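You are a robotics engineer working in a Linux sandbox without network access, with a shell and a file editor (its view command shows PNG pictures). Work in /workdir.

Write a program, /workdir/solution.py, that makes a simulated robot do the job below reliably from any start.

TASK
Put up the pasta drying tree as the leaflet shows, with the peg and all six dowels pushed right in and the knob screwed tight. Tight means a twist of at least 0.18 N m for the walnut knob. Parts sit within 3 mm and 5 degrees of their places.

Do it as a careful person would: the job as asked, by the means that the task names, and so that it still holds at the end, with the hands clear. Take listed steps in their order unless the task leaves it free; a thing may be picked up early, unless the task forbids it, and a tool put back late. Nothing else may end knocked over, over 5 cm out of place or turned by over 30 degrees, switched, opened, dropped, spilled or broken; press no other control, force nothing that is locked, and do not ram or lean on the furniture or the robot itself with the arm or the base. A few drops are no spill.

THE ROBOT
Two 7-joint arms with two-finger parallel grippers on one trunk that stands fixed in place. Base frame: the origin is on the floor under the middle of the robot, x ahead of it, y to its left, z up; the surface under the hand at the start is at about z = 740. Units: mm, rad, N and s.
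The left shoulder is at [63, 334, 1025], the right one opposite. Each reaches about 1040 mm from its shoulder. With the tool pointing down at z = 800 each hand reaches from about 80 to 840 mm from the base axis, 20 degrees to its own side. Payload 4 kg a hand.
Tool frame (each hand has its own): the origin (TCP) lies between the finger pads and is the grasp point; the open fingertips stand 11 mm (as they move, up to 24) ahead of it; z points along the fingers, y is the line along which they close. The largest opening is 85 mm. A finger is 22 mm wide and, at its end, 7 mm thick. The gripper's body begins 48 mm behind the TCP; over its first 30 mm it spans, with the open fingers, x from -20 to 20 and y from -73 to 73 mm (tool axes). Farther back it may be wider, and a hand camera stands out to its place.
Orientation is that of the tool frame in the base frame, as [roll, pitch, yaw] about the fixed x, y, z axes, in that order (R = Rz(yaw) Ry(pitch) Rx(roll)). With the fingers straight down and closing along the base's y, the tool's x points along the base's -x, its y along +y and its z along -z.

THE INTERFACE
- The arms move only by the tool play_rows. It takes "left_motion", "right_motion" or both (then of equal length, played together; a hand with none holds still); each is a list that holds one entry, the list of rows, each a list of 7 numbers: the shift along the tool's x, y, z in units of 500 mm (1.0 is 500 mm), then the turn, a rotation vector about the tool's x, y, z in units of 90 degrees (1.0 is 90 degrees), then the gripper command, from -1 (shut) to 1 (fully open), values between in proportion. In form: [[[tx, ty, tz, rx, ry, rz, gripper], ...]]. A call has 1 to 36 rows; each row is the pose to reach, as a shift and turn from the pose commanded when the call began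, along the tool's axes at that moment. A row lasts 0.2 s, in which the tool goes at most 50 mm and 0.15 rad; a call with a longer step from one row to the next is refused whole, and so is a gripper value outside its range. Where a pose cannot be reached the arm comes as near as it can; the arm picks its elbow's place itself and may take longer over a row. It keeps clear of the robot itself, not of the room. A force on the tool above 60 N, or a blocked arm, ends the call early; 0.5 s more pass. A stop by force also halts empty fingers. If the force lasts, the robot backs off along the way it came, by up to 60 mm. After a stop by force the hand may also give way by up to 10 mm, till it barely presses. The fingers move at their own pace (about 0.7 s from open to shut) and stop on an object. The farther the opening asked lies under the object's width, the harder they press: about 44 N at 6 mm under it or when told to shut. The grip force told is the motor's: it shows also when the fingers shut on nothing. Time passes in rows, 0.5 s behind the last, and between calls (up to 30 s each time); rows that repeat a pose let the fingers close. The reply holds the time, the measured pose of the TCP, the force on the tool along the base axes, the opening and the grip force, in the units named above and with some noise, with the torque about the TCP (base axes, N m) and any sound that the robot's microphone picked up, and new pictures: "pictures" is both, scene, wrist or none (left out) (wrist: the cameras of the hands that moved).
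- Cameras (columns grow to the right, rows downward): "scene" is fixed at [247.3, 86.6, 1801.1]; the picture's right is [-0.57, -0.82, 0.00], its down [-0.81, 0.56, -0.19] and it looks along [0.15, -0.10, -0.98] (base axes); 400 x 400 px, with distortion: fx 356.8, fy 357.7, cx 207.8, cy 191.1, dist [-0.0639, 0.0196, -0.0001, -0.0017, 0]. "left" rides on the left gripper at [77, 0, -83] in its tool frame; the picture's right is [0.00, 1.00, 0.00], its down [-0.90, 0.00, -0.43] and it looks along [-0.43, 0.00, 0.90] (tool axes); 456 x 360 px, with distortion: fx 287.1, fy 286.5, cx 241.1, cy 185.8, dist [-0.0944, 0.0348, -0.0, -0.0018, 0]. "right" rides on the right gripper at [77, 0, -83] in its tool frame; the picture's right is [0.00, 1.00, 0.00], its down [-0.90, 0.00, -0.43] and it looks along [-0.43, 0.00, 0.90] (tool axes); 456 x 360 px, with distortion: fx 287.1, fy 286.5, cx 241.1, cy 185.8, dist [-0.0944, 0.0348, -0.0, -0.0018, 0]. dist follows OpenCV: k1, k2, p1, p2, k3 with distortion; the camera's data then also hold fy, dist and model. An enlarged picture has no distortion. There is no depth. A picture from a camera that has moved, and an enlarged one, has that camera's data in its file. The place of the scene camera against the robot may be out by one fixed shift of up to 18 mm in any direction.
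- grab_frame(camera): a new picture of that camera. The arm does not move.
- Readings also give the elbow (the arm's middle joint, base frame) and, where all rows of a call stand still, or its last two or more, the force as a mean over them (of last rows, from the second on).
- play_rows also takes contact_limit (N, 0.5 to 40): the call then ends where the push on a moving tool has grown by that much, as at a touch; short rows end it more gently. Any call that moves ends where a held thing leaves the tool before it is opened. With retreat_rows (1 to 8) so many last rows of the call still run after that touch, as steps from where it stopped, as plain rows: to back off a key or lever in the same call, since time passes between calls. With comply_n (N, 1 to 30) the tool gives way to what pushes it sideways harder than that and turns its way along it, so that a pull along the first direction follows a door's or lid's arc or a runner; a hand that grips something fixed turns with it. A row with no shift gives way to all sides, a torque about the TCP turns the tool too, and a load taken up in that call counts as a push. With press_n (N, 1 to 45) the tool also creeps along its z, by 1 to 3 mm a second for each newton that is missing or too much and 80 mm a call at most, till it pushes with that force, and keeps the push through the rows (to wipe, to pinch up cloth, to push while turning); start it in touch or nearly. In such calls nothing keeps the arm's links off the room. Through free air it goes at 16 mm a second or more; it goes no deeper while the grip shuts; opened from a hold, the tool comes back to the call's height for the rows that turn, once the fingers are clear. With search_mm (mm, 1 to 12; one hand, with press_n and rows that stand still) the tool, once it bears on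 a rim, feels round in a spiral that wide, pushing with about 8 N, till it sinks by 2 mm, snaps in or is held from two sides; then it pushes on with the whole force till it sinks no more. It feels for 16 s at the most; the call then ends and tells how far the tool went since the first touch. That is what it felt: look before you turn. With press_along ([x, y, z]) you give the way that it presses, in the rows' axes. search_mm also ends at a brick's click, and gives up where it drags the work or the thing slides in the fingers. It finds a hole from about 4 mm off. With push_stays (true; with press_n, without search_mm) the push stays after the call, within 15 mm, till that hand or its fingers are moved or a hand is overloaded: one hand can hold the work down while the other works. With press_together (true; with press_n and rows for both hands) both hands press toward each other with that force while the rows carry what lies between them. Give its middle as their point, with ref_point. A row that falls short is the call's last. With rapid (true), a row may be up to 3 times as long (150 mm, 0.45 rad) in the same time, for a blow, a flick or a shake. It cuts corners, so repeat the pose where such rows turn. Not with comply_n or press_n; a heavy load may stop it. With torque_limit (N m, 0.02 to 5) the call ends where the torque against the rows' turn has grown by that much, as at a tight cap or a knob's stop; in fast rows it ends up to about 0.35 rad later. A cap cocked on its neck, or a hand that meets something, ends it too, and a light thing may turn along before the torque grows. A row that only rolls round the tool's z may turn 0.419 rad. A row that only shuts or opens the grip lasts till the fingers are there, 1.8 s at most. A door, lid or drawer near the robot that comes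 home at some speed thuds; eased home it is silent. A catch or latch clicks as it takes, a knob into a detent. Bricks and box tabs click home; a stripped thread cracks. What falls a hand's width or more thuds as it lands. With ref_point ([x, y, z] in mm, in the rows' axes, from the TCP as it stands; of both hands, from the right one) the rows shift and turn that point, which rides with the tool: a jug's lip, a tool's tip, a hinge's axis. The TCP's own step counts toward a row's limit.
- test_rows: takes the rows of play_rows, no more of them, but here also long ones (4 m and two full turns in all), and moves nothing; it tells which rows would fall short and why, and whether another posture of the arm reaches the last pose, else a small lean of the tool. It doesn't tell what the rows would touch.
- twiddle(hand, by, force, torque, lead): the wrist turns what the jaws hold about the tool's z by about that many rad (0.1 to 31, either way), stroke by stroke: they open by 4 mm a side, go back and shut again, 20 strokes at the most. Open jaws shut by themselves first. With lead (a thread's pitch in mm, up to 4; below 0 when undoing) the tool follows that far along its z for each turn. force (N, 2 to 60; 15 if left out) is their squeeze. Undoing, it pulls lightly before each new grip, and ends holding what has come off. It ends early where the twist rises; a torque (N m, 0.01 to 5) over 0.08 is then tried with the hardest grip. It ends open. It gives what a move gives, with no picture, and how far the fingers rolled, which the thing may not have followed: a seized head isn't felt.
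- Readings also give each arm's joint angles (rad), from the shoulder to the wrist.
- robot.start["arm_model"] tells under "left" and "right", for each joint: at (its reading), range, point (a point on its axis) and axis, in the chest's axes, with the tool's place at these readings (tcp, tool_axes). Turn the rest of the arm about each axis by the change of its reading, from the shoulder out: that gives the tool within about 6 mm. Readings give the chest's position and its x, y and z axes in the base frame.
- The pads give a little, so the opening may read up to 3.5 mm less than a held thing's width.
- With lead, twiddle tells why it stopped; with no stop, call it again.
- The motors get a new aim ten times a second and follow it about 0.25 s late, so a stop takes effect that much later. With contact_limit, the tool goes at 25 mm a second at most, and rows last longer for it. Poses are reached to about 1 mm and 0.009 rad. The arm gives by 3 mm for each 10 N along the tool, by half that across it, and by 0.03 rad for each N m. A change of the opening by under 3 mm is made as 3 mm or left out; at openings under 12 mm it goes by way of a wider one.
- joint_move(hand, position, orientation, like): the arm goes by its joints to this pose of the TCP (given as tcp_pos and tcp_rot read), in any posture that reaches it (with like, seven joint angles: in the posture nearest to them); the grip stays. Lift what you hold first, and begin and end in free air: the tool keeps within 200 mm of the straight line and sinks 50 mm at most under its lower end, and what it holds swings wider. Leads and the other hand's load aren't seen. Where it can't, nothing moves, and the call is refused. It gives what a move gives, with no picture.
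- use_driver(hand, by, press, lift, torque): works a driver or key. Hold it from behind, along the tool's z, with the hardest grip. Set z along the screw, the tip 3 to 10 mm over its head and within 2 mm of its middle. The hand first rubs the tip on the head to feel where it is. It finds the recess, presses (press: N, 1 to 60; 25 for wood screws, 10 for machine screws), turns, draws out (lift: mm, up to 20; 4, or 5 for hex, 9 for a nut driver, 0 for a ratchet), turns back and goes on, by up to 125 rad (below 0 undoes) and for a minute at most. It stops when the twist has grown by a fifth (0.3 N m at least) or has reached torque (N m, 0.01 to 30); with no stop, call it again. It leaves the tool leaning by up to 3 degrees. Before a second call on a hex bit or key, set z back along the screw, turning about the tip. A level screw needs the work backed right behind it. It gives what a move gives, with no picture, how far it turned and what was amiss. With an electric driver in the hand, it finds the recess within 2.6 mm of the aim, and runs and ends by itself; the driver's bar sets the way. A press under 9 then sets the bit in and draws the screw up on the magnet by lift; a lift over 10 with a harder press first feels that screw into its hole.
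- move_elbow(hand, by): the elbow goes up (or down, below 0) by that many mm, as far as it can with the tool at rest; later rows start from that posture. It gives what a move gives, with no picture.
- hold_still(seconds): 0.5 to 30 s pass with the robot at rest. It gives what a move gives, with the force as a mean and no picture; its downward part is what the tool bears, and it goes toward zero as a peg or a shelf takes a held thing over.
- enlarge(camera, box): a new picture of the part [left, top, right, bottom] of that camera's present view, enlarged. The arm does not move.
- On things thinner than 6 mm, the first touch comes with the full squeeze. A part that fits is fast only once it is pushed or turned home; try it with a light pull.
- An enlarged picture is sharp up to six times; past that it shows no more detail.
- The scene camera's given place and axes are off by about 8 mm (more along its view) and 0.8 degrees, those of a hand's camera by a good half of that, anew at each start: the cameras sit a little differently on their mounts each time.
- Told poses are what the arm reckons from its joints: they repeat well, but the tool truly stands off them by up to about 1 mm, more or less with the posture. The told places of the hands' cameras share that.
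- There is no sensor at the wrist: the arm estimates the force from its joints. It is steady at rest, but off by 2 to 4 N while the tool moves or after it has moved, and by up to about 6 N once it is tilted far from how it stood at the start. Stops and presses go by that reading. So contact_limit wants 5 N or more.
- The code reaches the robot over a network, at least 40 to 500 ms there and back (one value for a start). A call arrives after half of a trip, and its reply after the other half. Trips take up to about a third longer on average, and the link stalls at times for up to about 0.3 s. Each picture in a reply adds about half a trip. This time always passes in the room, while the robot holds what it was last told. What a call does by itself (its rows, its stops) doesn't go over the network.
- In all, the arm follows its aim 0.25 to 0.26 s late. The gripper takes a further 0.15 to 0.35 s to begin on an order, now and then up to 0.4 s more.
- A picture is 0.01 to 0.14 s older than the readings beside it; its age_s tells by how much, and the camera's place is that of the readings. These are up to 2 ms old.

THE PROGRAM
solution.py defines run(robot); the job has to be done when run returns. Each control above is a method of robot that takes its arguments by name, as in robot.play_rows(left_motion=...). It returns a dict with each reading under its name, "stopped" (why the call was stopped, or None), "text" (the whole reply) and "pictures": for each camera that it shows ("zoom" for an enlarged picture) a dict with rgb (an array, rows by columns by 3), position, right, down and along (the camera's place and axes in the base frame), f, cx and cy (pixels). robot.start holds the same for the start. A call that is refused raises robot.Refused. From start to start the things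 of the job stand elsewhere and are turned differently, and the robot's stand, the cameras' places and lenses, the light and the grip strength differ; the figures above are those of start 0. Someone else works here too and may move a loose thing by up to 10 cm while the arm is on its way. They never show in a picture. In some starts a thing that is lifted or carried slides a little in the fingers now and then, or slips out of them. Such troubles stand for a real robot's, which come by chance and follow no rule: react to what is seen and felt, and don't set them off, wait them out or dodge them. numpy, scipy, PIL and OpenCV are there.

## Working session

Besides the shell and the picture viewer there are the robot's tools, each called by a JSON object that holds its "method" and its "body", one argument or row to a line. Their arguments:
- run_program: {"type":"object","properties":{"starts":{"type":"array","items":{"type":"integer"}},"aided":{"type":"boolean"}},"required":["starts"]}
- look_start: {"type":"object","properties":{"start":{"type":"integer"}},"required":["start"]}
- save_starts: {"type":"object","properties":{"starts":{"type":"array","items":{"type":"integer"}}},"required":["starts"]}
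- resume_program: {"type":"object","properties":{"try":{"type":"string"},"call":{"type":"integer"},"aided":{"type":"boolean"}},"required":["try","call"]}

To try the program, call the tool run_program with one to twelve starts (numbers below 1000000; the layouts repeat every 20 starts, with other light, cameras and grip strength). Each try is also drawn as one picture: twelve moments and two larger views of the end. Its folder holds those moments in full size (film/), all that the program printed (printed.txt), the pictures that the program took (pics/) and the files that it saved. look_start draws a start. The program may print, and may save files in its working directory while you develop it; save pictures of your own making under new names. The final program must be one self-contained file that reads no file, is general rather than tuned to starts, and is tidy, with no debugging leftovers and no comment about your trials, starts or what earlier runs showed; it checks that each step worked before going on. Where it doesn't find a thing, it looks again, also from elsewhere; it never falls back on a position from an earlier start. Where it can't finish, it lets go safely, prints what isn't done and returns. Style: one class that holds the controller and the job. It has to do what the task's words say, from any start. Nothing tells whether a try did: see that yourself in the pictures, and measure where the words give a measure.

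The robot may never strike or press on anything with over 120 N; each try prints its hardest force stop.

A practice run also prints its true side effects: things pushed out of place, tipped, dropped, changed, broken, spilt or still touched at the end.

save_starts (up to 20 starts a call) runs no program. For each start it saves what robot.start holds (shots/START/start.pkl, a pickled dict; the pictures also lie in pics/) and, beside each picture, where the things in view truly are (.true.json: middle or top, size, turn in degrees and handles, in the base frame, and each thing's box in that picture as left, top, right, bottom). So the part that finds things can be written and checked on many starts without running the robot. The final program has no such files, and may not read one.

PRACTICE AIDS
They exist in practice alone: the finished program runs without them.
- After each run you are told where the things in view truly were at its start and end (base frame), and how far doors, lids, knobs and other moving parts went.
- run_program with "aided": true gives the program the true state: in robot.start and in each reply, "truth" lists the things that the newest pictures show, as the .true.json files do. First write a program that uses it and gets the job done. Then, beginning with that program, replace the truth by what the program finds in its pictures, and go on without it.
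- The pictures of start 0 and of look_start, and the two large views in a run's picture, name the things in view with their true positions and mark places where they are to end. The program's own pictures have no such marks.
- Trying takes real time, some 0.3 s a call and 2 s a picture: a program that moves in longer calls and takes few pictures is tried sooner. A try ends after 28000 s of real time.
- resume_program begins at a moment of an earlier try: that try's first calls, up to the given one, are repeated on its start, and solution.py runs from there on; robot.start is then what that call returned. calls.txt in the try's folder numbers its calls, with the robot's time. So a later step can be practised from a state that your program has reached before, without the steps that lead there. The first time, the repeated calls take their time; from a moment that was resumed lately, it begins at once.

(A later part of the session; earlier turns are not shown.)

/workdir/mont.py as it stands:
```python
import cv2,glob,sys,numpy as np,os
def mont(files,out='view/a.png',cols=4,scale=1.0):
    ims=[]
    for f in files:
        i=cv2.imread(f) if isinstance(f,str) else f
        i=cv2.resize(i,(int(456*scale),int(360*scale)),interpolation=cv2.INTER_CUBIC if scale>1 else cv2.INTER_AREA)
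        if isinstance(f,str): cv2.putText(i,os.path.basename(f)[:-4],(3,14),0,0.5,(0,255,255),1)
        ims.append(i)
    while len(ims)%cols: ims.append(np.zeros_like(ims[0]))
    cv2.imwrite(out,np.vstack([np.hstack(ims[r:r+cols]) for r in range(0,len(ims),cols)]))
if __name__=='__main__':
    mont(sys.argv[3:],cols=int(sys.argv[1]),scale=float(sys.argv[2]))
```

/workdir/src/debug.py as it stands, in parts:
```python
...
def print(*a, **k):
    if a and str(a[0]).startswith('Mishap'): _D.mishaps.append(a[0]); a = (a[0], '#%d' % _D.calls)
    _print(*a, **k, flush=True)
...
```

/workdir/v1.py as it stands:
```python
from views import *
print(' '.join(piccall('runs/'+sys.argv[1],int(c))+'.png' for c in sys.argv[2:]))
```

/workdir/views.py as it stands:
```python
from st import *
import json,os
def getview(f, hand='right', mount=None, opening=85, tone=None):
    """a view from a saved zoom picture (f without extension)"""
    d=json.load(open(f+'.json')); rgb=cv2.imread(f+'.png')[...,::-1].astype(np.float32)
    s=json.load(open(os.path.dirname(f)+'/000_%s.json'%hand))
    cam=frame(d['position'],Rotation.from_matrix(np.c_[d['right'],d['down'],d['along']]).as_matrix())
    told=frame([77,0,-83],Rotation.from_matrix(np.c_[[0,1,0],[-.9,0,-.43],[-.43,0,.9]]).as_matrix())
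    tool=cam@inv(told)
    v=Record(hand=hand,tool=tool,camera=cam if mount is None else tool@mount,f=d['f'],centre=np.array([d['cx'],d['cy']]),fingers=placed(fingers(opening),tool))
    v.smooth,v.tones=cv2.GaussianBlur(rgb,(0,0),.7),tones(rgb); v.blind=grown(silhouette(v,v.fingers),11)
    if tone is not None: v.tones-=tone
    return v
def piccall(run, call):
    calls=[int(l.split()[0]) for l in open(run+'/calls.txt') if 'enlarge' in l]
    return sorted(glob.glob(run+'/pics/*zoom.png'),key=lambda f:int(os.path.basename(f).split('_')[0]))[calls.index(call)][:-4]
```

{"method": "run_program", "body": {
  "starts": [78,79,80,81,82,83,84,85,86,87,88,89]
}}

```text
start 78: the program ran to its end; ended at 1422 s after 599 calls; force stops 0; side effects: none; picture: runs/046_start78/film.png
truly, at the start (base frame, mm): marble foot middle [496.0, 124.0, 773.0], turned -132.0 degrees; beech post middle [553.0, -134.0, 751.0], turned -8.0 degrees; walnut peg middle [297.0, -21.0, 748.0], turned 87.0 degrees; walnut head middle [378.0, -257.0, 753.0], turned 73.0 degrees; beech dowel middle [435.0, 463.0, 761.0], turned 29.0 degrees; beech dowel middle [452.0, 433.0, 761.0], turned 29.0 degrees; beech dowel middle [468.0, 403.0, 761.0], turned 29.0 degrees; beech dowel middle [485.0, 373.0, 761.0], turned 29.0 degrees; beech dowel middle [501.0, 344.0, 761.0], turned 29.0 degrees; beech dowel middle [517.0, 314.0, 761.0], turned 29.0 degrees; walnut knob middle [352.0, -111.0, 754.0], turned 105.0 degrees; dowel rest middle [477.0, 388.0, 750.0], turned -61.0 degrees
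truly, at the end (base frame, mm): marble foot middle [458.0, 41.0, 773.0], turned -153.0 degrees; beech post middle [458.0, 41.0, 880.0], turned -154.0 degrees; walnut peg middle [461.0, 35.0, 787.0], turned 27.0 degrees; walnut head middle [458.0, 41.0, 969.0], turned 25.0 degrees; beech dowel middle [505.0, 112.0, 969.0], turned 57.0 degrees; beech dowel middle [543.0, 34.0, 969.0], turned -5.0 degrees; beech dowel middle [495.0, -36.0, 970.0], turned -64.0 degrees; beech dowel middle [410.0, -29.0, 970.0], turned -125.0 degrees; beech dowel middle [374.0, 49.0, 970.0], turned -5.0 degrees; beech dowel middle [422.0, 118.0, 969.0], turned -65.0 degrees; walnut knob middle [458.0, 41.0, 996.0], turned -152.0 degrees; dowel rest middle [476.0, 389.0, 750.0], turned -61.0 degrees
The tree is up.

start 79: the program ran to its end; ended at 1459 s after 617 calls; force stops 0; side effects: none; picture: runs/046_start79/film.png
truly, at the start (base frame, mm): marble foot middle [499.0, -37.0, 773.0], turned -100.0 degrees; beech post middle [515.0, -388.0, 751.0], turned -19.0 degrees; walnut peg middle [430.0, -237.0, 748.0], turned -98.0 degrees; walnut head middle [337.0, -162.0, 753.0], turned -154.0 degrees; beech dowel middle [470.0, 347.0, 761.0], turned 4.0 degrees; beech dowel middle [472.0, 313.0, 761.0], turned 4.0 degrees; beech dowel middle [475.0, 279.0, 761.0], turned 4.0 degrees; beech dowel middle [477.0, 245.0, 761.0], turned 4.0 degrees; beech dowel middle [479.0, 211.0, 761.0], turned 4.0 degrees; beech dowel middle [482.0, 177.0, 761.0], turned 4.0 degrees; walnut knob middle [636.0, -333.0, 754.0], turned 57.0 degrees; dowel rest middle [476.0, 261.0, 750.0], turned -86.0 degrees; leaflet middle [745.0, 63.0, 873.0], turned -86.0 degrees
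truly, at the end (base frame, mm): marble foot middle [503.0, -25.0, 773.0], turned -152.0 degrees; beech post middle [503.0, -25.0, 880.0], turned -153.0 degrees; walnut peg middle [506.0, -31.0, 787.0], turned 28.0 degrees; walnut head middle [503.0, -25.0, 969.0], turned -35.0 degrees; beech dowel middle [551.0, 45.0, 969.0], turned 56.0 degrees; beech dowel middle [588.0, -32.0, 969.0], turned -5.0 degrees; beech dowel middle [539.0, -102.0, 969.0], turned -65.0 degrees; beech dowel middle [455.0, -95.0, 969.0], turned -124.0 degrees; beech dowel middle [418.0, -18.0, 969.0], turned 175.0 degrees; beech dowel middle [466.0, 51.0, 969.0], turned -64.0 degrees; walnut knob middle [503.0, -25.0, 996.0], turned 1.0 degrees
The tree is up.

start 80: the program ran to its end; ended at 1633 s after 667 calls; force stops 0; side effects: none; picture: runs/046_start80/film.png
truly, at the start (base frame, mm): marble foot middle [521.0, -22.0, 773.0], turned -9.0 degrees; beech post middle [633.0, -284.0, 751.0], turned 9.0 degrees; walnut peg middle [473.0, -152.0, 748.0], turned -90.0 degrees; walnut head middle [390.0, -310.0, 753.0], turned 130.0 degrees; beech dowel middle [351.0, 300.0, 761.0], turned 5.0 degrees; beech dowel middle [354.0, 266.0, 761.0], turned 5.0 degrees; beech dowel middle [357.0, 232.0, 761.0], turned 5.0 degrees; beech dowel middle [360.0, 199.0, 761.0], turned 5.0 degrees; beech dowel middle [363.0, 165.0, 761.0], turned 5.0 degrees; beech dowel middle [365.0, 131.0, 761.0], turned 5.0 degrees; walnut knob middle [381.0, -103.0, 754.0], turned -141.0 degrees; leaflet middle [856.0, -99.0, 873.0], turned -109.0 degrees; dowel rest middle [359.0, 215.0, 750.0], turned -85.0 degrees
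truly, at the end (base frame, mm): marble foot middle [533.0, -21.0, 773.0], turned 26.0 degrees; beech post middle [533.0, -21.0, 880.0], turned -155.0 degrees; walnut peg middle [536.0, -27.0, 787.0], turned 26.0 degrees; walnut head middle [533.0, -21.0, 969.0], turned 25.0 degrees; beech dowel middle [582.0, 49.0, 970.0], turned 55.0 degrees; beech dowel middle [618.0, -27.0, 969.0], turned -5.0 degrees; beech dowel middle [569.0, -98.0, 969.0], turned -65.0 degrees; beech dowel middle [485.0, -91.0, 968.0], turned -124.0 degrees; beech dowel middle [448.0, -14.0, 967.0], turned 176.0 degrees; beech dowel middle [497.0, 57.0, 969.0], turned 115.0 degrees; walnut knob middle [533.0, -21.0, 996.0], turned -162.0 degrees; dowel rest middle [358.0, 215.0, 750.0], turned -85.0 degrees
Mishap: the foot is not where it was seen.
The tree is up.

start 81: the program ran to its end; ended at 1441 s after 569 calls; force stops 0; side effects: none; picture: runs/046_start81/film.png
truly, at the start (base frame, mm): marble foot middle [450.0, 19.0, 773.0], turned -92.0 degrees; beech post middle [615.0, -192.0, 751.0], turned 8.0 degrees; walnut peg middle [291.0, -19.0, 748.0], turned 21.0 degrees; walnut head middle [340.0, -276.0, 753.0], turned 167.0 degrees; beech dowel middle [587.0, 406.0, 761.0], turned -38.0 degrees; beech dowel middle [567.0, 379.0, 761.0], turned -38.0 degrees; beech dowel middle [546.0, 353.0, 761.0], turned -38.0 degrees; beech dowel middle [525.0, 326.0, 761.0], turned -38.0 degrees; beech dowel middle [504.0, 299.0, 761.0], turned -38.0 degrees; beech dowel middle [483.0, 272.0, 761.0], turned -38.0 degrees; walnut knob middle [470.0, -128.0, 754.0], turned -101.0 degrees; dowel rest middle [535.0, 339.0, 750.0], turned -128.0 degrees
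truly, at the end (base frame, mm): marble foot middle [450.0, 30.0, 773.0], turned -153.0 degrees; beech post middle [450.0, 30.0, 880.0], turned -155.0 degrees; walnut peg middle [453.0, 24.0, 787.0], turned 27.0 degrees; walnut head middle [450.0, 30.0, 969.0], turned -95.0 degrees; beech dowel middle [499.0, 100.0, 970.0], turned -126.0 degrees; beech dowel middle [535.0, 23.0, 970.0], turned 175.0 degrees; beech dowel middle [486.0, -47.0, 970.0], turned 115.0 degrees; beech dowel middle [401.0, -40.0, 970.0], turned 55.0 degrees; beech dowel middle [365.0, 38.0, 970.0], turned -5.0 degrees; beech dowel middle [414.0, 107.0, 969.0], turned 115.0 degrees; walnut knob middle [450.0, 30.0, 996.0], turned -57.0 degrees
The tree is up.

start 82: the program ran to its end; ended at 1815 s after 743 calls; force stops 0; side effects: none; picture: runs/046_start82/film.png
truly, at the start (base frame, mm): marble foot middle [380.0, -53.0, 773.0], turned -166.0 degrees; beech post middle [417.0, -358.0, 751.0], turned 22.0 degrees; walnut peg middle [447.0, -201.0, 748.0], turned 34.0 degrees; walnut head middle [614.0, -59.0, 753.0], turned -110.0 degrees; beech dowel middle [567.0, 282.0, 761.0], turned -25.0 degrees; beech dowel middle [552.0, 251.0, 761.0], turned -25.0 degrees; beech dowel middle [538.0, 221.0, 761.0], turned -25.0 degrees; beech dowel middle [523.0, 190.0, 761.0], turned -25.0 degrees; beech dowel middle [508.0, 159.0, 761.0], turned -25.0 degrees; beech dowel middle [494.0, 129.0, 761.0], turned -25.0 degrees; walnut knob middle [547.0, -317.0, 754.0], turned 54.0 degrees; dowel rest middle [530.0, 205.0, 750.0], turned -115.0 degrees
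truly, at the end (base frame, mm): marble foot middle [382.0, -44.0, 773.0], turned -154.0 degrees; beech post middle [382.0, -45.0, 880.0], turned -155.0 degrees; walnut peg middle [385.0, -51.0, 787.0], turned 26.0 degrees; walnut head middle [382.0, -45.0, 969.0], turned -35.0 degrees; beech dowel middle [429.0, 26.0, 970.0], turned -123.0 degrees; beech dowel middle [467.0, -51.0, 970.0], turned 176.0 degrees; beech dowel middle [417.0, -122.0, 969.0], turned 114.0 degrees; beech dowel middle [334.0, -115.0, 969.0], turned 56.0 degrees; beech dowel middle [297.0, -37.0, 969.0], turned -5.0 degrees; beech dowel middle [346.0, 32.0, 969.0], turned -65.0 degrees; walnut knob middle [382.0, -45.0, 996.0], turned 32.0 degrees
Mishap: the post is not to be seen in the fingers.
The tree is up.

start 83: the program ran to its end; ended at 1450 s after 602 calls; force stops 0; side effects: none; picture: runs/046_start83/film.png
truly, at the start (base frame, mm): marble foot middle [429.0, 50.0, 773.0], turned 89.0 degrees; beech post middle [698.0, -193.0, 751.0], turned -1.0 degrees; walnut peg middle [420.0, -281.0, 748.0], turned 51.0 degrees; walnut head middle [577.0, -56.0, 753.0], turned 122.0 degrees; beech dowel middle [502.0, 346.0, 761.0], turned 7.0 degrees; beech dowel middle [506.0, 313.0, 761.0], turned 7.0 degrees; beech dowel middle [510.0, 279.0, 761.0], turned 7.0 degrees; beech dowel middle [514.0, 245.0, 761.0], turned 7.0 degrees; beech dowel middle [518.0, 211.0, 761.0], turned 7.0 degrees; beech dowel middle [522.0, 178.0, 761.0], turned 7.0 degrees; walnut knob middle [496.0, -163.0, 754.0], turned -93.0 degrees; dowel rest middle [512.0, 262.0, 750.0], turned -83.0 degrees
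truly, at the end (base frame, mm): marble foot middle [427.0, -17.0, 773.0], turned 27.0 degrees; beech post middle [427.0, -17.0, 880.0], turned -154.0 degrees; walnut peg middle [430.0, -23.0, 787.0], turned 27.0 degrees; walnut head middle [427.0, -17.0, 969.0], turned -94.0 degrees; beech dowel middle [475.0, 53.0, 970.0], turned 56.0 degrees; beech dowel middle [512.0, -23.0, 970.0], turned -4.0 degrees; beech dowel middle [464.0, -93.0, 970.0], turned -64.0 degrees; beech dowel middle [379.0, -87.0, 970.0], turned 56.0 degrees; beech dowel middle [342.0, -10.0, 969.0], turned -5.0 degrees; beech dowel middle [391.0, 60.0, 969.0], turned -65.0 degrees; walnut knob middle [427.0, -17.0, 996.0], turned 23.0 degrees
The tree is up.

start 84: the program ran to its end; ended at 1584 s after 615 calls; force stops 0; side effects: none; picture: runs/046_start84/film.png
truly, at the start (base frame, mm): marble foot middle [549.0, 26.0, 773.0], turned 160.0 degrees; beech post middle [524.0, -268.0, 751.0], turned -12.0 degrees; walnut peg middle [337.0, -82.0, 748.0], turned 43.0 degrees; walnut head middle [331.0, 50.0, 753.0], turned -43.0 degrees; beech dowel middle [486.0, 436.0, 761.0], turned 18.0 degrees; beech dowel middle [497.0, 404.0, 761.0], turned 18.0 degrees; beech dowel middle [508.0, 371.0, 761.0], turned 18.0 degrees; beech dowel middle [518.0, 339.0, 761.0], turned 18.0 degrees; beech dowel middle [529.0, 307.0, 761.0], turned 18.0 degrees; beech dowel middle [540.0, 275.0, 761.0], turned 18.0 degrees; walnut knob middle [651.0, -123.0, 754.0], turned 111.0 degrees; dowel rest middle [513.0, 355.0, 750.0], turned -72.0 degrees
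truly, at the end (base frame, mm): marble foot middle [520.0, 10.0, 773.0], turned -153.0 degrees; beech post middle [520.0, 10.0, 880.0], turned -154.0 degrees; walnut peg middle [523.0, 4.0, 787.0], turned 27.0 degrees; walnut head middle [520.0, 10.0, 969.0], turned 85.0 degrees; beech dowel middle [568.0, 80.0, 970.0], turned 55.0 degrees; beech dowel middle [605.0, 2.0, 969.0], turned -5.0 degrees; beech dowel middle [556.0, -67.0, 968.0], turned -65.0 degrees; beech dowel middle [472.0, -61.0, 969.0], turned 56.0 degrees; beech dowel middle [435.0, 17.0, 968.0], turned -5.0 degrees; beech dowel middle [483.0, 87.0, 968.0], turned -64.0 degrees; walnut knob middle [520.0, 10.0, 996.0], turned -129.0 degrees; dowel rest middle [513.0, 355.0, 750.0], turned -72.0 degrees
The tree is up.

start 85: the program ran to its end; ended at 1459 s after 601 calls; force stops 0; side effects: none; picture: runs/046_start85/film.png
truly, at the start (base frame, mm): marble foot middle [517.0, -3.0, 773.0], turned 126.0 degrees; beech post middle [507.0, -325.0, 751.0], turned 3.0 degrees; walnut peg middle [406.0, -285.0, 748.0], turned 40.0 degrees; walnut head middle [343.0, 76.0, 753.0], turned -75.0 degrees; beech dowel middle [405.0, 332.0, 761.0], turned -13.0 degrees; beech dowel middle [398.0, 299.0, 761.0], turned -13.0 degrees; beech dowel middle [390.0, 266.0, 761.0], turned -13.0 degrees; beech dowel middle [382.0, 232.0, 761.0], turned -13.0 degrees; beech dowel middle [374.0, 199.0, 761.0], turned -13.0 degrees; beech dowel middle [366.0, 166.0, 761.0], turned -13.0 degrees; walnut knob middle [666.0, -338.0, 754.0], turned -67.0 degrees; dowel rest middle [386.0, 248.0, 750.0], turned -103.0 degrees; leaflet middle [847.0, -114.0, 873.0], turned -81.0 degrees
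truly, at the end (base frame, mm): marble foot middle [520.0, -1.0, 773.0], turned -154.0 degrees; beech post middle [520.0, -1.0, 880.0], turned -155.0 degrees; walnut peg middle [523.0, -7.0, 787.0], turned 26.0 degrees; walnut head middle [520.0, -1.0, 969.0], turned 85.0 degrees; beech dowel middle [569.0, 69.0, 970.0], turned 56.0 degrees; beech dowel middle [605.0, -8.0, 969.0], turned -5.0 degrees; beech dowel middle [557.0, -77.0, 969.0], turned -64.0 degrees; beech dowel middle [471.0, -70.0, 969.0], turned -125.0 degrees; beech dowel middle [436.0, 6.0, 969.0], turned 175.0 degrees; beech dowel middle [485.0, 76.0, 969.0], turned 115.0 degrees; walnut knob middle [520.0, -1.0, 996.0], turned 89.0 degrees; dowel rest middle [386.0, 250.0, 750.0], turned -103.0 degrees
The tree is up.

start 86: the program ran to its end; ended at 2632 s after 1015 calls; force stops 0; side effects: none; picture: runs/046_start86/film.png
truly, at the start (base frame, mm): marble foot middle [698.0, -56.0, 773.0], turned 46.0 degrees; beech post middle [640.0, -306.0, 751.0], turned -1.0 degrees; walnut peg middle [458.0, -311.0, 748.0], turned -97.0 degrees; walnut head middle [485.0, -19.0, 753.0], turned -54.0 degrees; beech dowel middle [579.0, 328.0, 761.0], turned -30.0 degrees; beech dowel middle [562.0, 299.0, 761.0], turned -30.0 degrees; beech dowel middle [545.0, 269.0, 761.0], turned -30.0 degrees; beech dowel middle [528.0, 240.0, 761.0], turned -30.0 degrees; beech dowel middle [511.0, 210.0, 761.0], turned -30.0 degrees; beech dowel middle [494.0, 181.0, 761.0], turned -30.0 degrees; walnut knob middle [770.0, -274.0, 754.0], turned -166.0 degrees; dowel rest middle [536.0, 254.0, 750.0], turned -120.0 degrees
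truly, at the end (base frame, mm): marble foot middle [485.0, -47.0, 773.0], turned 27.0 degrees; beech post middle [485.0, -46.0, 880.0], turned -154.0 degrees; walnut peg middle [487.0, -53.0, 787.0], turned 27.0 degrees; walnut head middle [485.0, -46.0, 969.0], turned 145.0 degrees; beech dowel middle [534.0, 23.0, 970.0], turned -125.0 degrees; beech dowel middle [570.0, -53.0, 970.0], turned 175.0 degrees; beech dowel middle [521.0, -123.0, 969.0], turned 115.0 degrees; beech dowel middle [436.0, -116.0, 970.0], turned 55.0 degrees; beech dowel middle [400.0, -41.0, 969.0], turned -3.0 degrees; beech dowel middle [448.0, 31.0, 968.0], turned 115.0 degrees; walnut knob middle [485.0, -46.0, 996.0], turned 69.0 degrees
Mishap: the head has left the fingers.
Mishap: the post has left the fingers.
Mishap: the post is not to be seen in the fingers.
Mishap: the post is not to be seen in the fingers.
Mishap: the post has left the fingers.
The tree is up.

start 87: the program ran to its end; ended at 1475 s after 631 calls; force stops 0; side effects: none; picture: runs/046_start87/film.png
truly, at the start (base frame, mm): marble foot middle [507.0, 45.0, 773.0], turned 124.0 degrees; beech post middle [582.0, -229.0, 751.0], turned -18.0 degrees; walnut peg middle [331.0, -193.0, 748.0], turned 178.0 degrees; walnut head middle [393.0, -126.0, 753.0], turned 175.0 degrees; beech dowel middle [601.0, 411.0, 761.0], turned -36.0 degrees; beech dowel middle [581.0, 384.0, 761.0], turned -36.0 degrees; beech dowel middle [561.0, 356.0, 761.0], turned -36.0 degrees; beech dowel middle [541.0, 329.0, 761.0], turned -36.0 degrees; beech dowel middle [521.0, 301.0, 761.0], turned -36.0 degrees; beech dowel middle [501.0, 274.0, 761.0], turned -36.0 degrees; walnut knob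 middle [404.0, -261.0, 754.0], turned -126.0 degrees; dowel rest middle [551.0, 342.0, 750.0], turned -126.0 degrees; leaflet middle [827.0, 79.0, 873.0], turned -94.0 degrees
truly, at the end (base frame, mm): marble foot middle [508.0, 52.0, 773.0], turned -153.0 degrees; beech post middle [508.0, 52.0, 880.0], turned -154.0 degrees; walnut peg middle [511.0, 46.0, 787.0], turned 27.0 degrees; walnut head middle [508.0, 52.0, 969.0], turned -155.0 degrees; beech dowel middle [556.0, 122.0, 970.0], turned -124.0 degrees; beech dowel middle [593.0, 46.0, 970.0], turned 176.0 degrees; beech dowel middle [544.0, -24.0, 969.0], turned 115.0 degrees; beech dowel middle [459.0, -18.0, 969.0], turned 55.0 degrees; beech dowel middle [423.0, 59.0, 969.0], turned -5.0 degrees; beech dowel middle [472.0, 129.0, 969.0], turned -65.0 degrees; walnut knob middle [508.0, 52.0, 996.0], turned -61.0 degrees
The tree is up.

start 88: the program ran to its end; ended at 1898 s after 740 calls; force stops 0; side effects: none; picture: runs/046_start88/film.png
truly, at the start (base frame, mm): marble foot middle [461.0, -30.0, 773.0], turned 129.0 degrees; beech post middle [587.0, -284.0, 751.0], turned -10.0 degrees; walnut peg middle [463.0, -177.0, 748.0], turned -90.0 degrees; walnut head middle [359.0, -387.0, 753.0], turned 56.0 degrees; beech dowel middle [457.0, 335.0, 761.0], turned 25.0 degrees; beech dowel middle [472.0, 304.0, 761.0], turned 25.0 degrees; beech dowel middle [486.0, 273.0, 761.0], turned 25.0 degrees; beech dowel middle [500.0, 242.0, 761.0], turned 25.0 degrees; beech dowel middle [514.0, 211.0, 761.0], turned 25.0 degrees; beech dowel middle [529.0, 181.0, 761.0], turned 25.0 degrees; walnut knob middle [477.0, -320.0, 754.0], turned -123.0 degrees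; dowel rest middle [493.0, 257.0, 750.0], turned -65.0 degrees
truly, at the end (base frame, mm): marble foot middle [456.0, -24.0, 773.0], turned -153.0 degrees; beech post middle [456.0, -24.0, 880.0], turned -155.0 degrees; walnut peg middle [458.0, -30.0, 787.0], turned 27.0 degrees; beech dowel middle [503.0, 47.0, 969.0], turned 56.0 degrees; beech dowel middle [540.0, -31.0, 969.0], turned -5.0 degrees; beech dowel middle [492.0, -100.0, 969.0], turned -65.0 degrees; beech dowel middle [408.0, -94.0, 969.0], turned 57.0 degrees; beech dowel middle [371.0, -16.0, 969.0], turned -5.0 degrees; beech dowel middle [420.0, 54.0, 969.0], turned -65.0 degrees
Mishap: the head is not where it was.
The tree is up.

start 89: the program ran to its end; ended at 1812 s after 678 calls; force stops 0; side effects: none; picture: runs/046_start89/film.png
truly, at the start (base frame, mm): marble foot middle [483.0, 67.0, 773.0], turned -111.0 degrees; beech post middle [612.0, -272.0, 751.0], turned 1.0 degrees; walnut peg middle [338.0, -9.0, 748.0], turned -42.0 degrees; walnut head middle [539.0, -298.0, 753.0], turned 153.0 degrees; beech dowel middle [478.0, 418.0, 761.0], turned 6.0 degrees; beech dowel middle [482.0, 384.0, 761.0], turned 6.0 degrees; beech dowel middle [485.0, 350.0, 761.0], turned 6.0 degrees; beech dowel middle [489.0, 317.0, 761.0], turned 6.0 degrees; beech dowel middle [493.0, 283.0, 761.0], turned 6.0 degrees; beech dowel middle [497.0, 249.0, 761.0], turned 6.0 degrees; walnut knob middle [539.0, -429.0, 754.0], turned -29.0 degrees; dowel rest middle [487.0, 333.0, 750.0], turned -84.0 degrees
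truly, at the end (base frame, mm): marble foot middle [488.0, 35.0, 773.0], turned -154.0 degrees; beech post middle [488.0, 36.0, 880.0], turned -155.0 degrees; walnut peg middle [491.0, 29.0, 787.0], turned 26.0 degrees; walnut head middle [488.0, 36.0, 969.0], turned -95.0 degrees; beech dowel middle [537.0, 105.0, 970.0], turned 55.0 degrees; beech dowel middle [573.0, 28.0, 968.0], turned -5.0 degrees; beech dowel middle [524.0, -42.0, 969.0], turned -65.0 degrees; beech dowel middle [439.0, -34.0, 970.0], turned -125.0 degrees; beech dowel middle [403.0, 42.0, 969.0], turned 176.0 degrees; beech dowel middle [452.0, 113.0, 969.0], turned 115.0 degrees; walnut knob middle [488.0, 36.0, 996.0], turned -116.0 degrees; dowel rest middle [487.0, 334.0, 750.0], turned -84.0 degrees
The tree is up.
```

```bash
cd /workdir && python3 - <<'EOF'
import subprocess
for run in ('046_start86','046_start82','046_start88'):
    L=[l.split() for l in open(f'runs/{run}/calls.txt')]
    print(run,''.join({'enlarge':'E','hold_still':'h','play_rows':'p','joint_move':'j','twiddle':'T'}.get(l[3],'?')+(f'[{l[0]}]' if l[3]=='enlarge' else '') for l in L[:520 if run!='046_start82' else 220]))
EOF
ls runs/046_start88/pics/*zoom.png | sort -t/ -k4 -n | tail -6 | xargs python3 mont.py 3 0.9
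```

```text
046_start86 pjpjpjhE[8]jhE[11]jpjhE[16]jhE[19]jjhE[23]jhE[26]jjhE[30]jjhE[34]pjhE[38]pphE[42]ppjhpjpjhE[52]jhE[55]jpjhE[60]pjphE[65]phE[68]phE[71]jhE[74]jjhE[78]jhE[81]jjhE[85]jjhE[89]pjhE[93]pphE[97]ppjjpppppjphE[110]phE[113]phE[116]jpjjhE[122]pphE[126]ppjppppjjhE[137]jhE[140]jjhE[144]jjhE[148]pjhE[152]jhE[155]jpjhE[160]pphE[164]pppjhpjpjhE[175]jhE[178]jpjhE[183]pjphE[188]phE[191]phE[194]jhE[197]pjphE[202]phE[205]phE[208]jjhE[212]jhE[215]jjjjhE[221]jjhE[225]jjhE[229]jhE[232]jjhE[236]jjhE[240]pjhE[244]jhE[247]jpjhE[252]pphE[256]ppjjjjjjphE[267]jjjjjpppppjpjhE[282]jhE[285]jpjhE[290]pjphE[295]phE[298]phE[301]jhE[304]jhE[307]jhE[310]pjphE[315]phE[318]phE[321]jjhE[325]jhE[328]jjjjhE[334]jjhE[338]jjhE[342]jhE[345]jjhE[349]jjhE[353]pjhE[357]jhE[360]jpjhE[365]pphE[369]ppjjjjjphE[379]jjjjjhpjpjhE[391]jhE[394]jpjhE[399]pjphE[404]phE[407]phE[410]jhE[413]pjphE[418]phE[421]phE[424]jjhE[428]jhE[431]jjjjhE[437]jjhE[441]jjhE[445]jhE[448]jjhE[452]jjhE[456]pjhE[460]jhE[463]jpjjhE[469]pphE[473]pphE[477]pphE[481]pppjjjjjjjjphE[495]phE[498]ppphE[503]pppjjjhE[511]pphE[515]pppjj
046_start82 pjpjpjhE[8]jhE[11]jpjhE[16]jhE[19]jjhE[23]jhE[26]jhE[29]jhE[32]jjhE[36]jhE[39]jhE[42]jhE[45]pjhE[49]jhE[52]jpjhE[57]pphE[61]ppjjjphE[69]jjjpppppjpjhE[82]jhE[85]jpjhE[90]pjphE[95]phE[98]phE[101]jhE[104]jjhE[108]jhE[111]jhE[114]jhE[117]jjhE[121]jhE[124]jhE[127]jhE[130]pjhE[134]jhE[137]jpjhE[142]pphE[146]pppjjjphE[155]ppphE[160]pppjhE[166]pphE[170]ppjpjjhE[178]pppphE[184]ppphE[189]pppppjjjjjhE[201]pjhE[205]pjhE[209]pjhE[213]pjhE[217]jhE[220]
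046_start88 pjpjpjhE[8]jhE[11]jpjhE[16]jhE[19]jjhE[23]jhE[26]jjhE[30]jjhE[34]pjhE[38]pphE[42]ppjppppjjhE[53]jhE[56]jjhE[60]jjhE[64]pjhE[68]jhE[71]jpjhE[76]pphE[80]ppjjjphE[88]ppphE[93]pppjjhE[100]pphE[104]pphE[108]pjhE[112]pjphE[117]phE[120]phE[123]pjhE[127]pphE[131]ppjpppppjphE[143]phE[146]phE[149]jpjhE[154]pphE[158]ppjjjpjjhE[168]pppphE[174]ppphE[179]pppppjjjjjjhE[192]pjhE[196]pphE[200]pppjjjphE[209]ppphE[214]pppjjjhE[222]pphE[226]pppjjjphE[235]pppTTTTpphE[246]pjjhE[251]pppppppjjhE[262]ppppjjjhE[271]pphE[275]ppjjjjjphE[285]ppppppppphE[296]ppppjjhE[304]pppppppjjhE[315]ppppjhE[322]pphE[326]ppjjjjjphE[336]pppppppppphE[348]ppppjjhE[356]pppppppjjhE[367]ppppjjhE[375]pphE[379]ppjjjjjphE[389]ppppppppppppphE[404]phE[407]phE[410]pjjppppjjhE[421]phE[424]phE[427]pjjpppppppppjjhE[443]ppppjjhE[451]pppppppjjhE[462]ppppjjhE[470]pphE[474]ppjjphE[481]ppppppppppphE[494]phE[497]phE[500]pjjpppppppppppjjhE[518]pp
```

View /workdir/view/a.png

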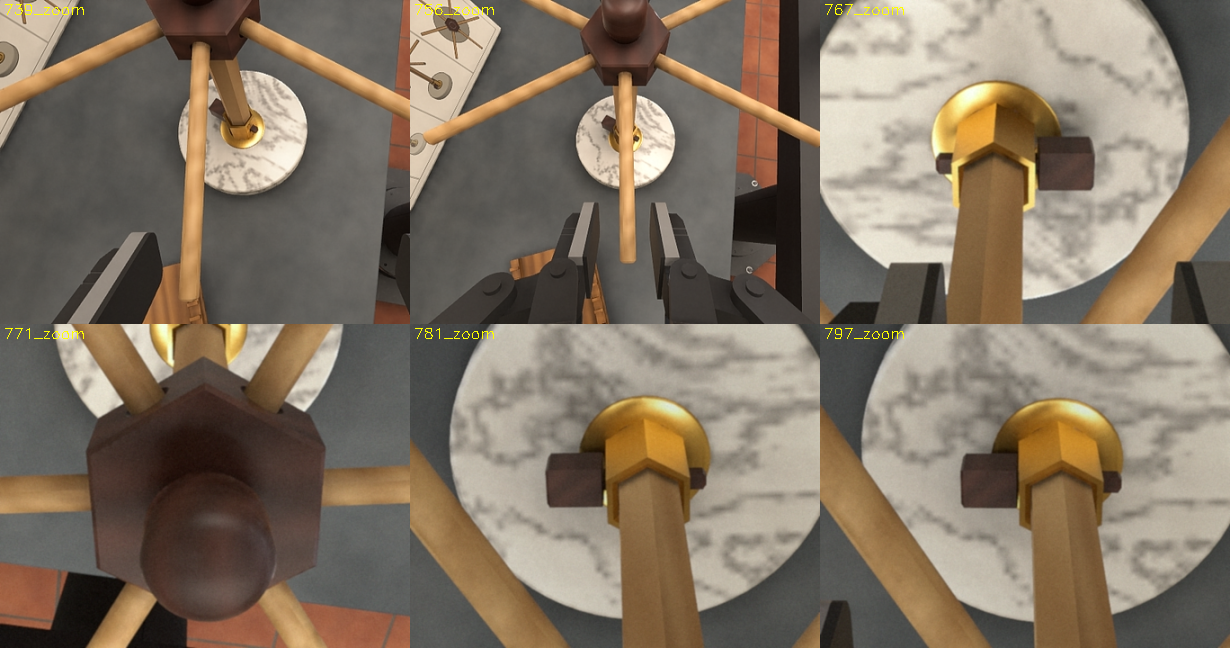

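View /workdir/runs/046_start86/film.png

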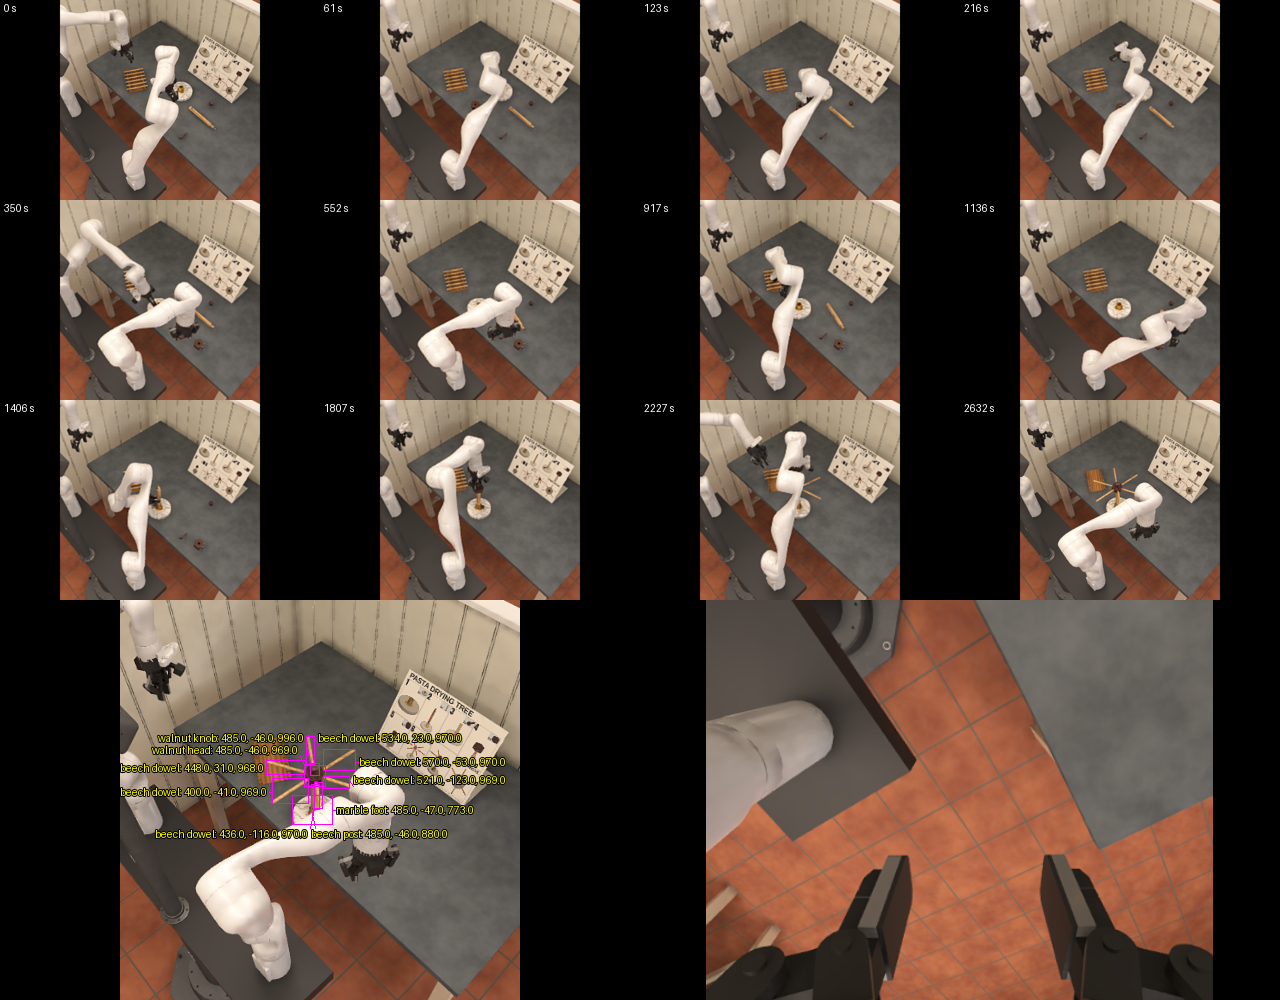

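```bash
cd /workdir && python3 mont.py 3 1.0 $(python3 v1.py 046_start86 267 379 495) $(python3 v1.py 046_start82 69 155) $(python3 v1.py 046_start88 88); grep -n -B12 'post is not to be seen in the fingers' runs/040*/log.txt | grep -v Mishap | cut -c1-210 | head -40
```

```text
runs/040_start33/log.txt-87-      fit #78 post True score 0.92 at [ 570.4 -153.   751.7] moved [-0.  -0.5  0.5] rot [ 0.  0. -0.]
runs/040_start33/log.txt-88-      #79 r play [570.7, -149.6, 812.4] F[-0.5, -0.7, -0.8] T[0.36, -0.21, 0.04] op 46.8/0 
runs/040_start33/log.txt-89-      #80 r play [570.6, -149.7, 767.3] F[-0.8, -1.3, -0.2] T[0.36, -0.08, -0.15] op 46.8/0 {'contact_limit': 8.0}
runs/040_start33/log.txt-90-      fit #82 post True score 0.92 at [ 570.3 -153.4  751.7] moved [-0.3 -0.4 -0.1] rot [-0.   0.   0.1]
runs/040_start33/log.txt-91-      #83 r play [570.6, -149.7, 767.6] F[-0.8, -1.3, 0.0] T[0.34, -0.08, -0.15] op 25.2/34 
runs/040_start33/log.txt-92-      #84 r play [570.8, -149.6, 798.0] F[-0.8, -1.2, -1.1] T[0.26, -0.17, -0.07] op 25.2/35 
runs/040_start33/log.txt-93-    > travel(right, [461.3  66.8 941.3]) #84
runs/040_start33/log.txt-94-  > push_in(.., (6, 12, 18), 38.5) #87
runs/040_start33/log.txt-95-    > line_up(..) #87
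runs/040_start33/log.txt-96-      #88 r play [461.4, 66.8, 926.2] F[-0.5, -2.3, -0.1] T[0.28, -0.15, -0.21] op 25.2/35 
runs/040_start33/log.txt-97-      fit #90 post True score 0.45 at [454.8  81.1 929.5] moved [-0.7  0.9 -0.7] rot [0.5 0.3 0. ]
runs/040_start33/log.txt-98-      fit #90 post False score 0.46 at [454.8  81.1 929.5] moved [0. 0. 0.] rot [0. 0. 0.]
runs/040_start33/log.txt:99:      !! the post is not to be seen in the fingers
runs/040_start33/log.txt:100:    !! the post is not to be seen in the fingers
runs/040_start33/log.txt:101:  !! the post is not to be seen in the fingers
--
runs/040_start45/log.txt-92-      fit #83 post True score 0.90 at [ 507.1 -325.2  751.7] moved [-0.  -0.1  0.3] rot [0. 0. 0.]
runs/040_start45/log.txt-93-      #84 r play [506.9, -321.3, 812.3] F[-1.8, 0.9, 0.1] T[0.0, -0.1, -0.09] op 46.8/0 
runs/040_start45/log.txt-94-      #85 r play [507.1, -322.6, 767.3] F[-0.6, 0.7, 0.6] T[0.05, -0.14, 0.0] op 46.8/0 {'contact_limit': 8.0}
runs/040_start45/log.txt-95-      fit #87 post True score 0.91 at [ 507.3 -325.5  751.6] moved [ 0.1 -0.2 -0.2] rot [-0.  0.  0.]
runs/040_start45/log.txt-96-      #88 r play [507.1, -322.5, 767.5] F[-0.7, 0.8, 0.8] T[0.04, -0.14, 0.0] op 25.2/44 
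runs/040_start45/log.txt-97-      #89 r play [507.1, -321.9, 797.4] F[-0.5, 0.6, -0.3] T[-0.05, -0.18, -0.13] op 25.2/45 
runs/040_start45/log.txt-98-    > travel(right, [505.9 -54.7 942. ]) #89
runs/040_start45/log.txt-99-  > push_in(.., (6, 12, 18), 38.5) #92
runs/040_start45/log.txt-100-    > line_up(..) #92
runs/040_start45/log.txt-101-      #93 r play [506.0, -54.2, 926.8] F[-1.0, 1.6, -0.4] T[0.04, -0.14, 0.15] op 25.2/45 
runs/040_start45/log.txt-102-      fit #95 post True score 0.46 at [498.6 -39.6 928.5] moved [-0.7  0.8 -1. ] rot [0.2 0.2 0. ]
runs/040_start45/log.txt-103-      fit #95 post False score 0.51 at [498.6 -39.6 928.5] moved [0. 0. 0.] rot [ 0.  0. -0.]
runs/040_start45/log.txt:104:      !! the post is not to be seen in the fingers
runs/040_start45/log.txt:105:    !! the post is not to be seen in the fingers
runs/040_start45/log.txt:106:  !! the post is not to be seen in the fingers
```

View /workdir/view/a.png

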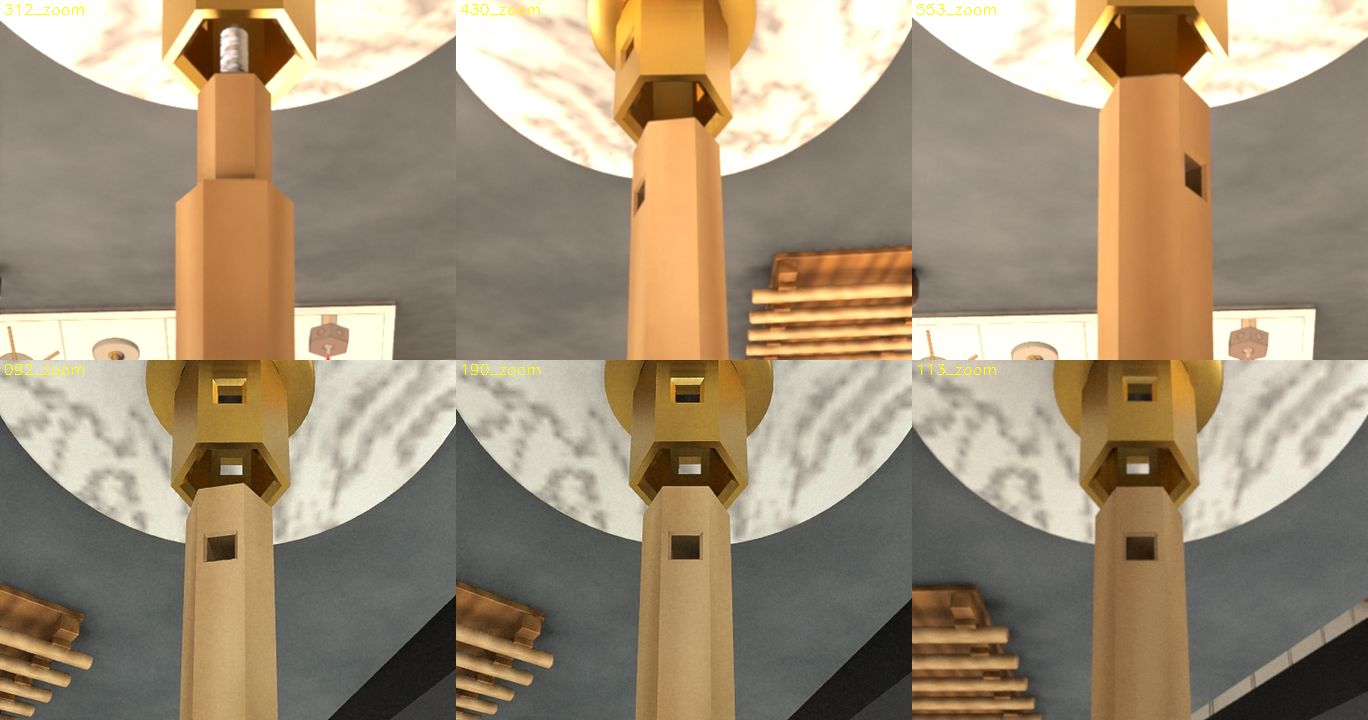

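```bash
cd /workdir && ls && wc -l solution.py src/*.py && diff -r src src_bak_045 | head -20
```

```text
build.py
d1.py
d2.py
d3.py
d4.py
d5.py
d6.py
d7.py
d8.py
d_a.txt
d_b.txt
dims.py
dry.py
dry2.py
dry3.py
dry4.py
dry5.py
dry_023.txt
dry_033.txt
dry_034.txt
dryall.sh
e1.py
e10.py
e11.py
e12.py
e13.py
e14.py
e15.py
e2.py
e3.py
e4.py
e5.py
e6.py
e7.py
e8.py
e9.py
ed.py
fail_0_knob_4.pkl
fail_10_head_3.pkl
fail_15_peg_2.pkl
fail_15_post_1.pkl
fail_16_dowel_10.pkl
fail_16_post_1.pkl
fail_4_dowel_8.pkl
fail_6_knob_4.pkl
fd.py
hd.py
he7.pkl
ik2.py
kin.py
layouts.txt
lg.sh
mont.py
p.py
pe.py
pics
pre.sh
pre_0_4.pkl
pre_10_3.pkl
pre_15_1.pkl
pre_15_2.pkl
pre_16_1.pkl
pre_16_10.pkl
pre_4_8.pkl
pre_6_4.pkl
probe2.py
probe_base.py
q1.py
rg.sh
runs
sc.py
shots
solution.py
sq.sh
src
src_bak_019
src_bak_022
src_bak_025
src_bak_030
src_bak_033
src_bak_036
src_bak_039
src_bak_041
src_bak_045
st.py
start0
t1.py
t10.py
t11.py
t12.py
t13.py
t14.py
t15.py
t16.py
t2.py
t3.py
t35.py
t36.py
t37.py
t38.py
t4.py
t40.py
t41.py
t42.py
t43.py
t5.py
t6.py
t7.py
t8.py
t9.py
v1.py
view
views.py
vis.py
  1809 solution.py
   572 src/a_geom.py
  1235 src/b_job.py
   125 src/debug.py
  3741 total
```

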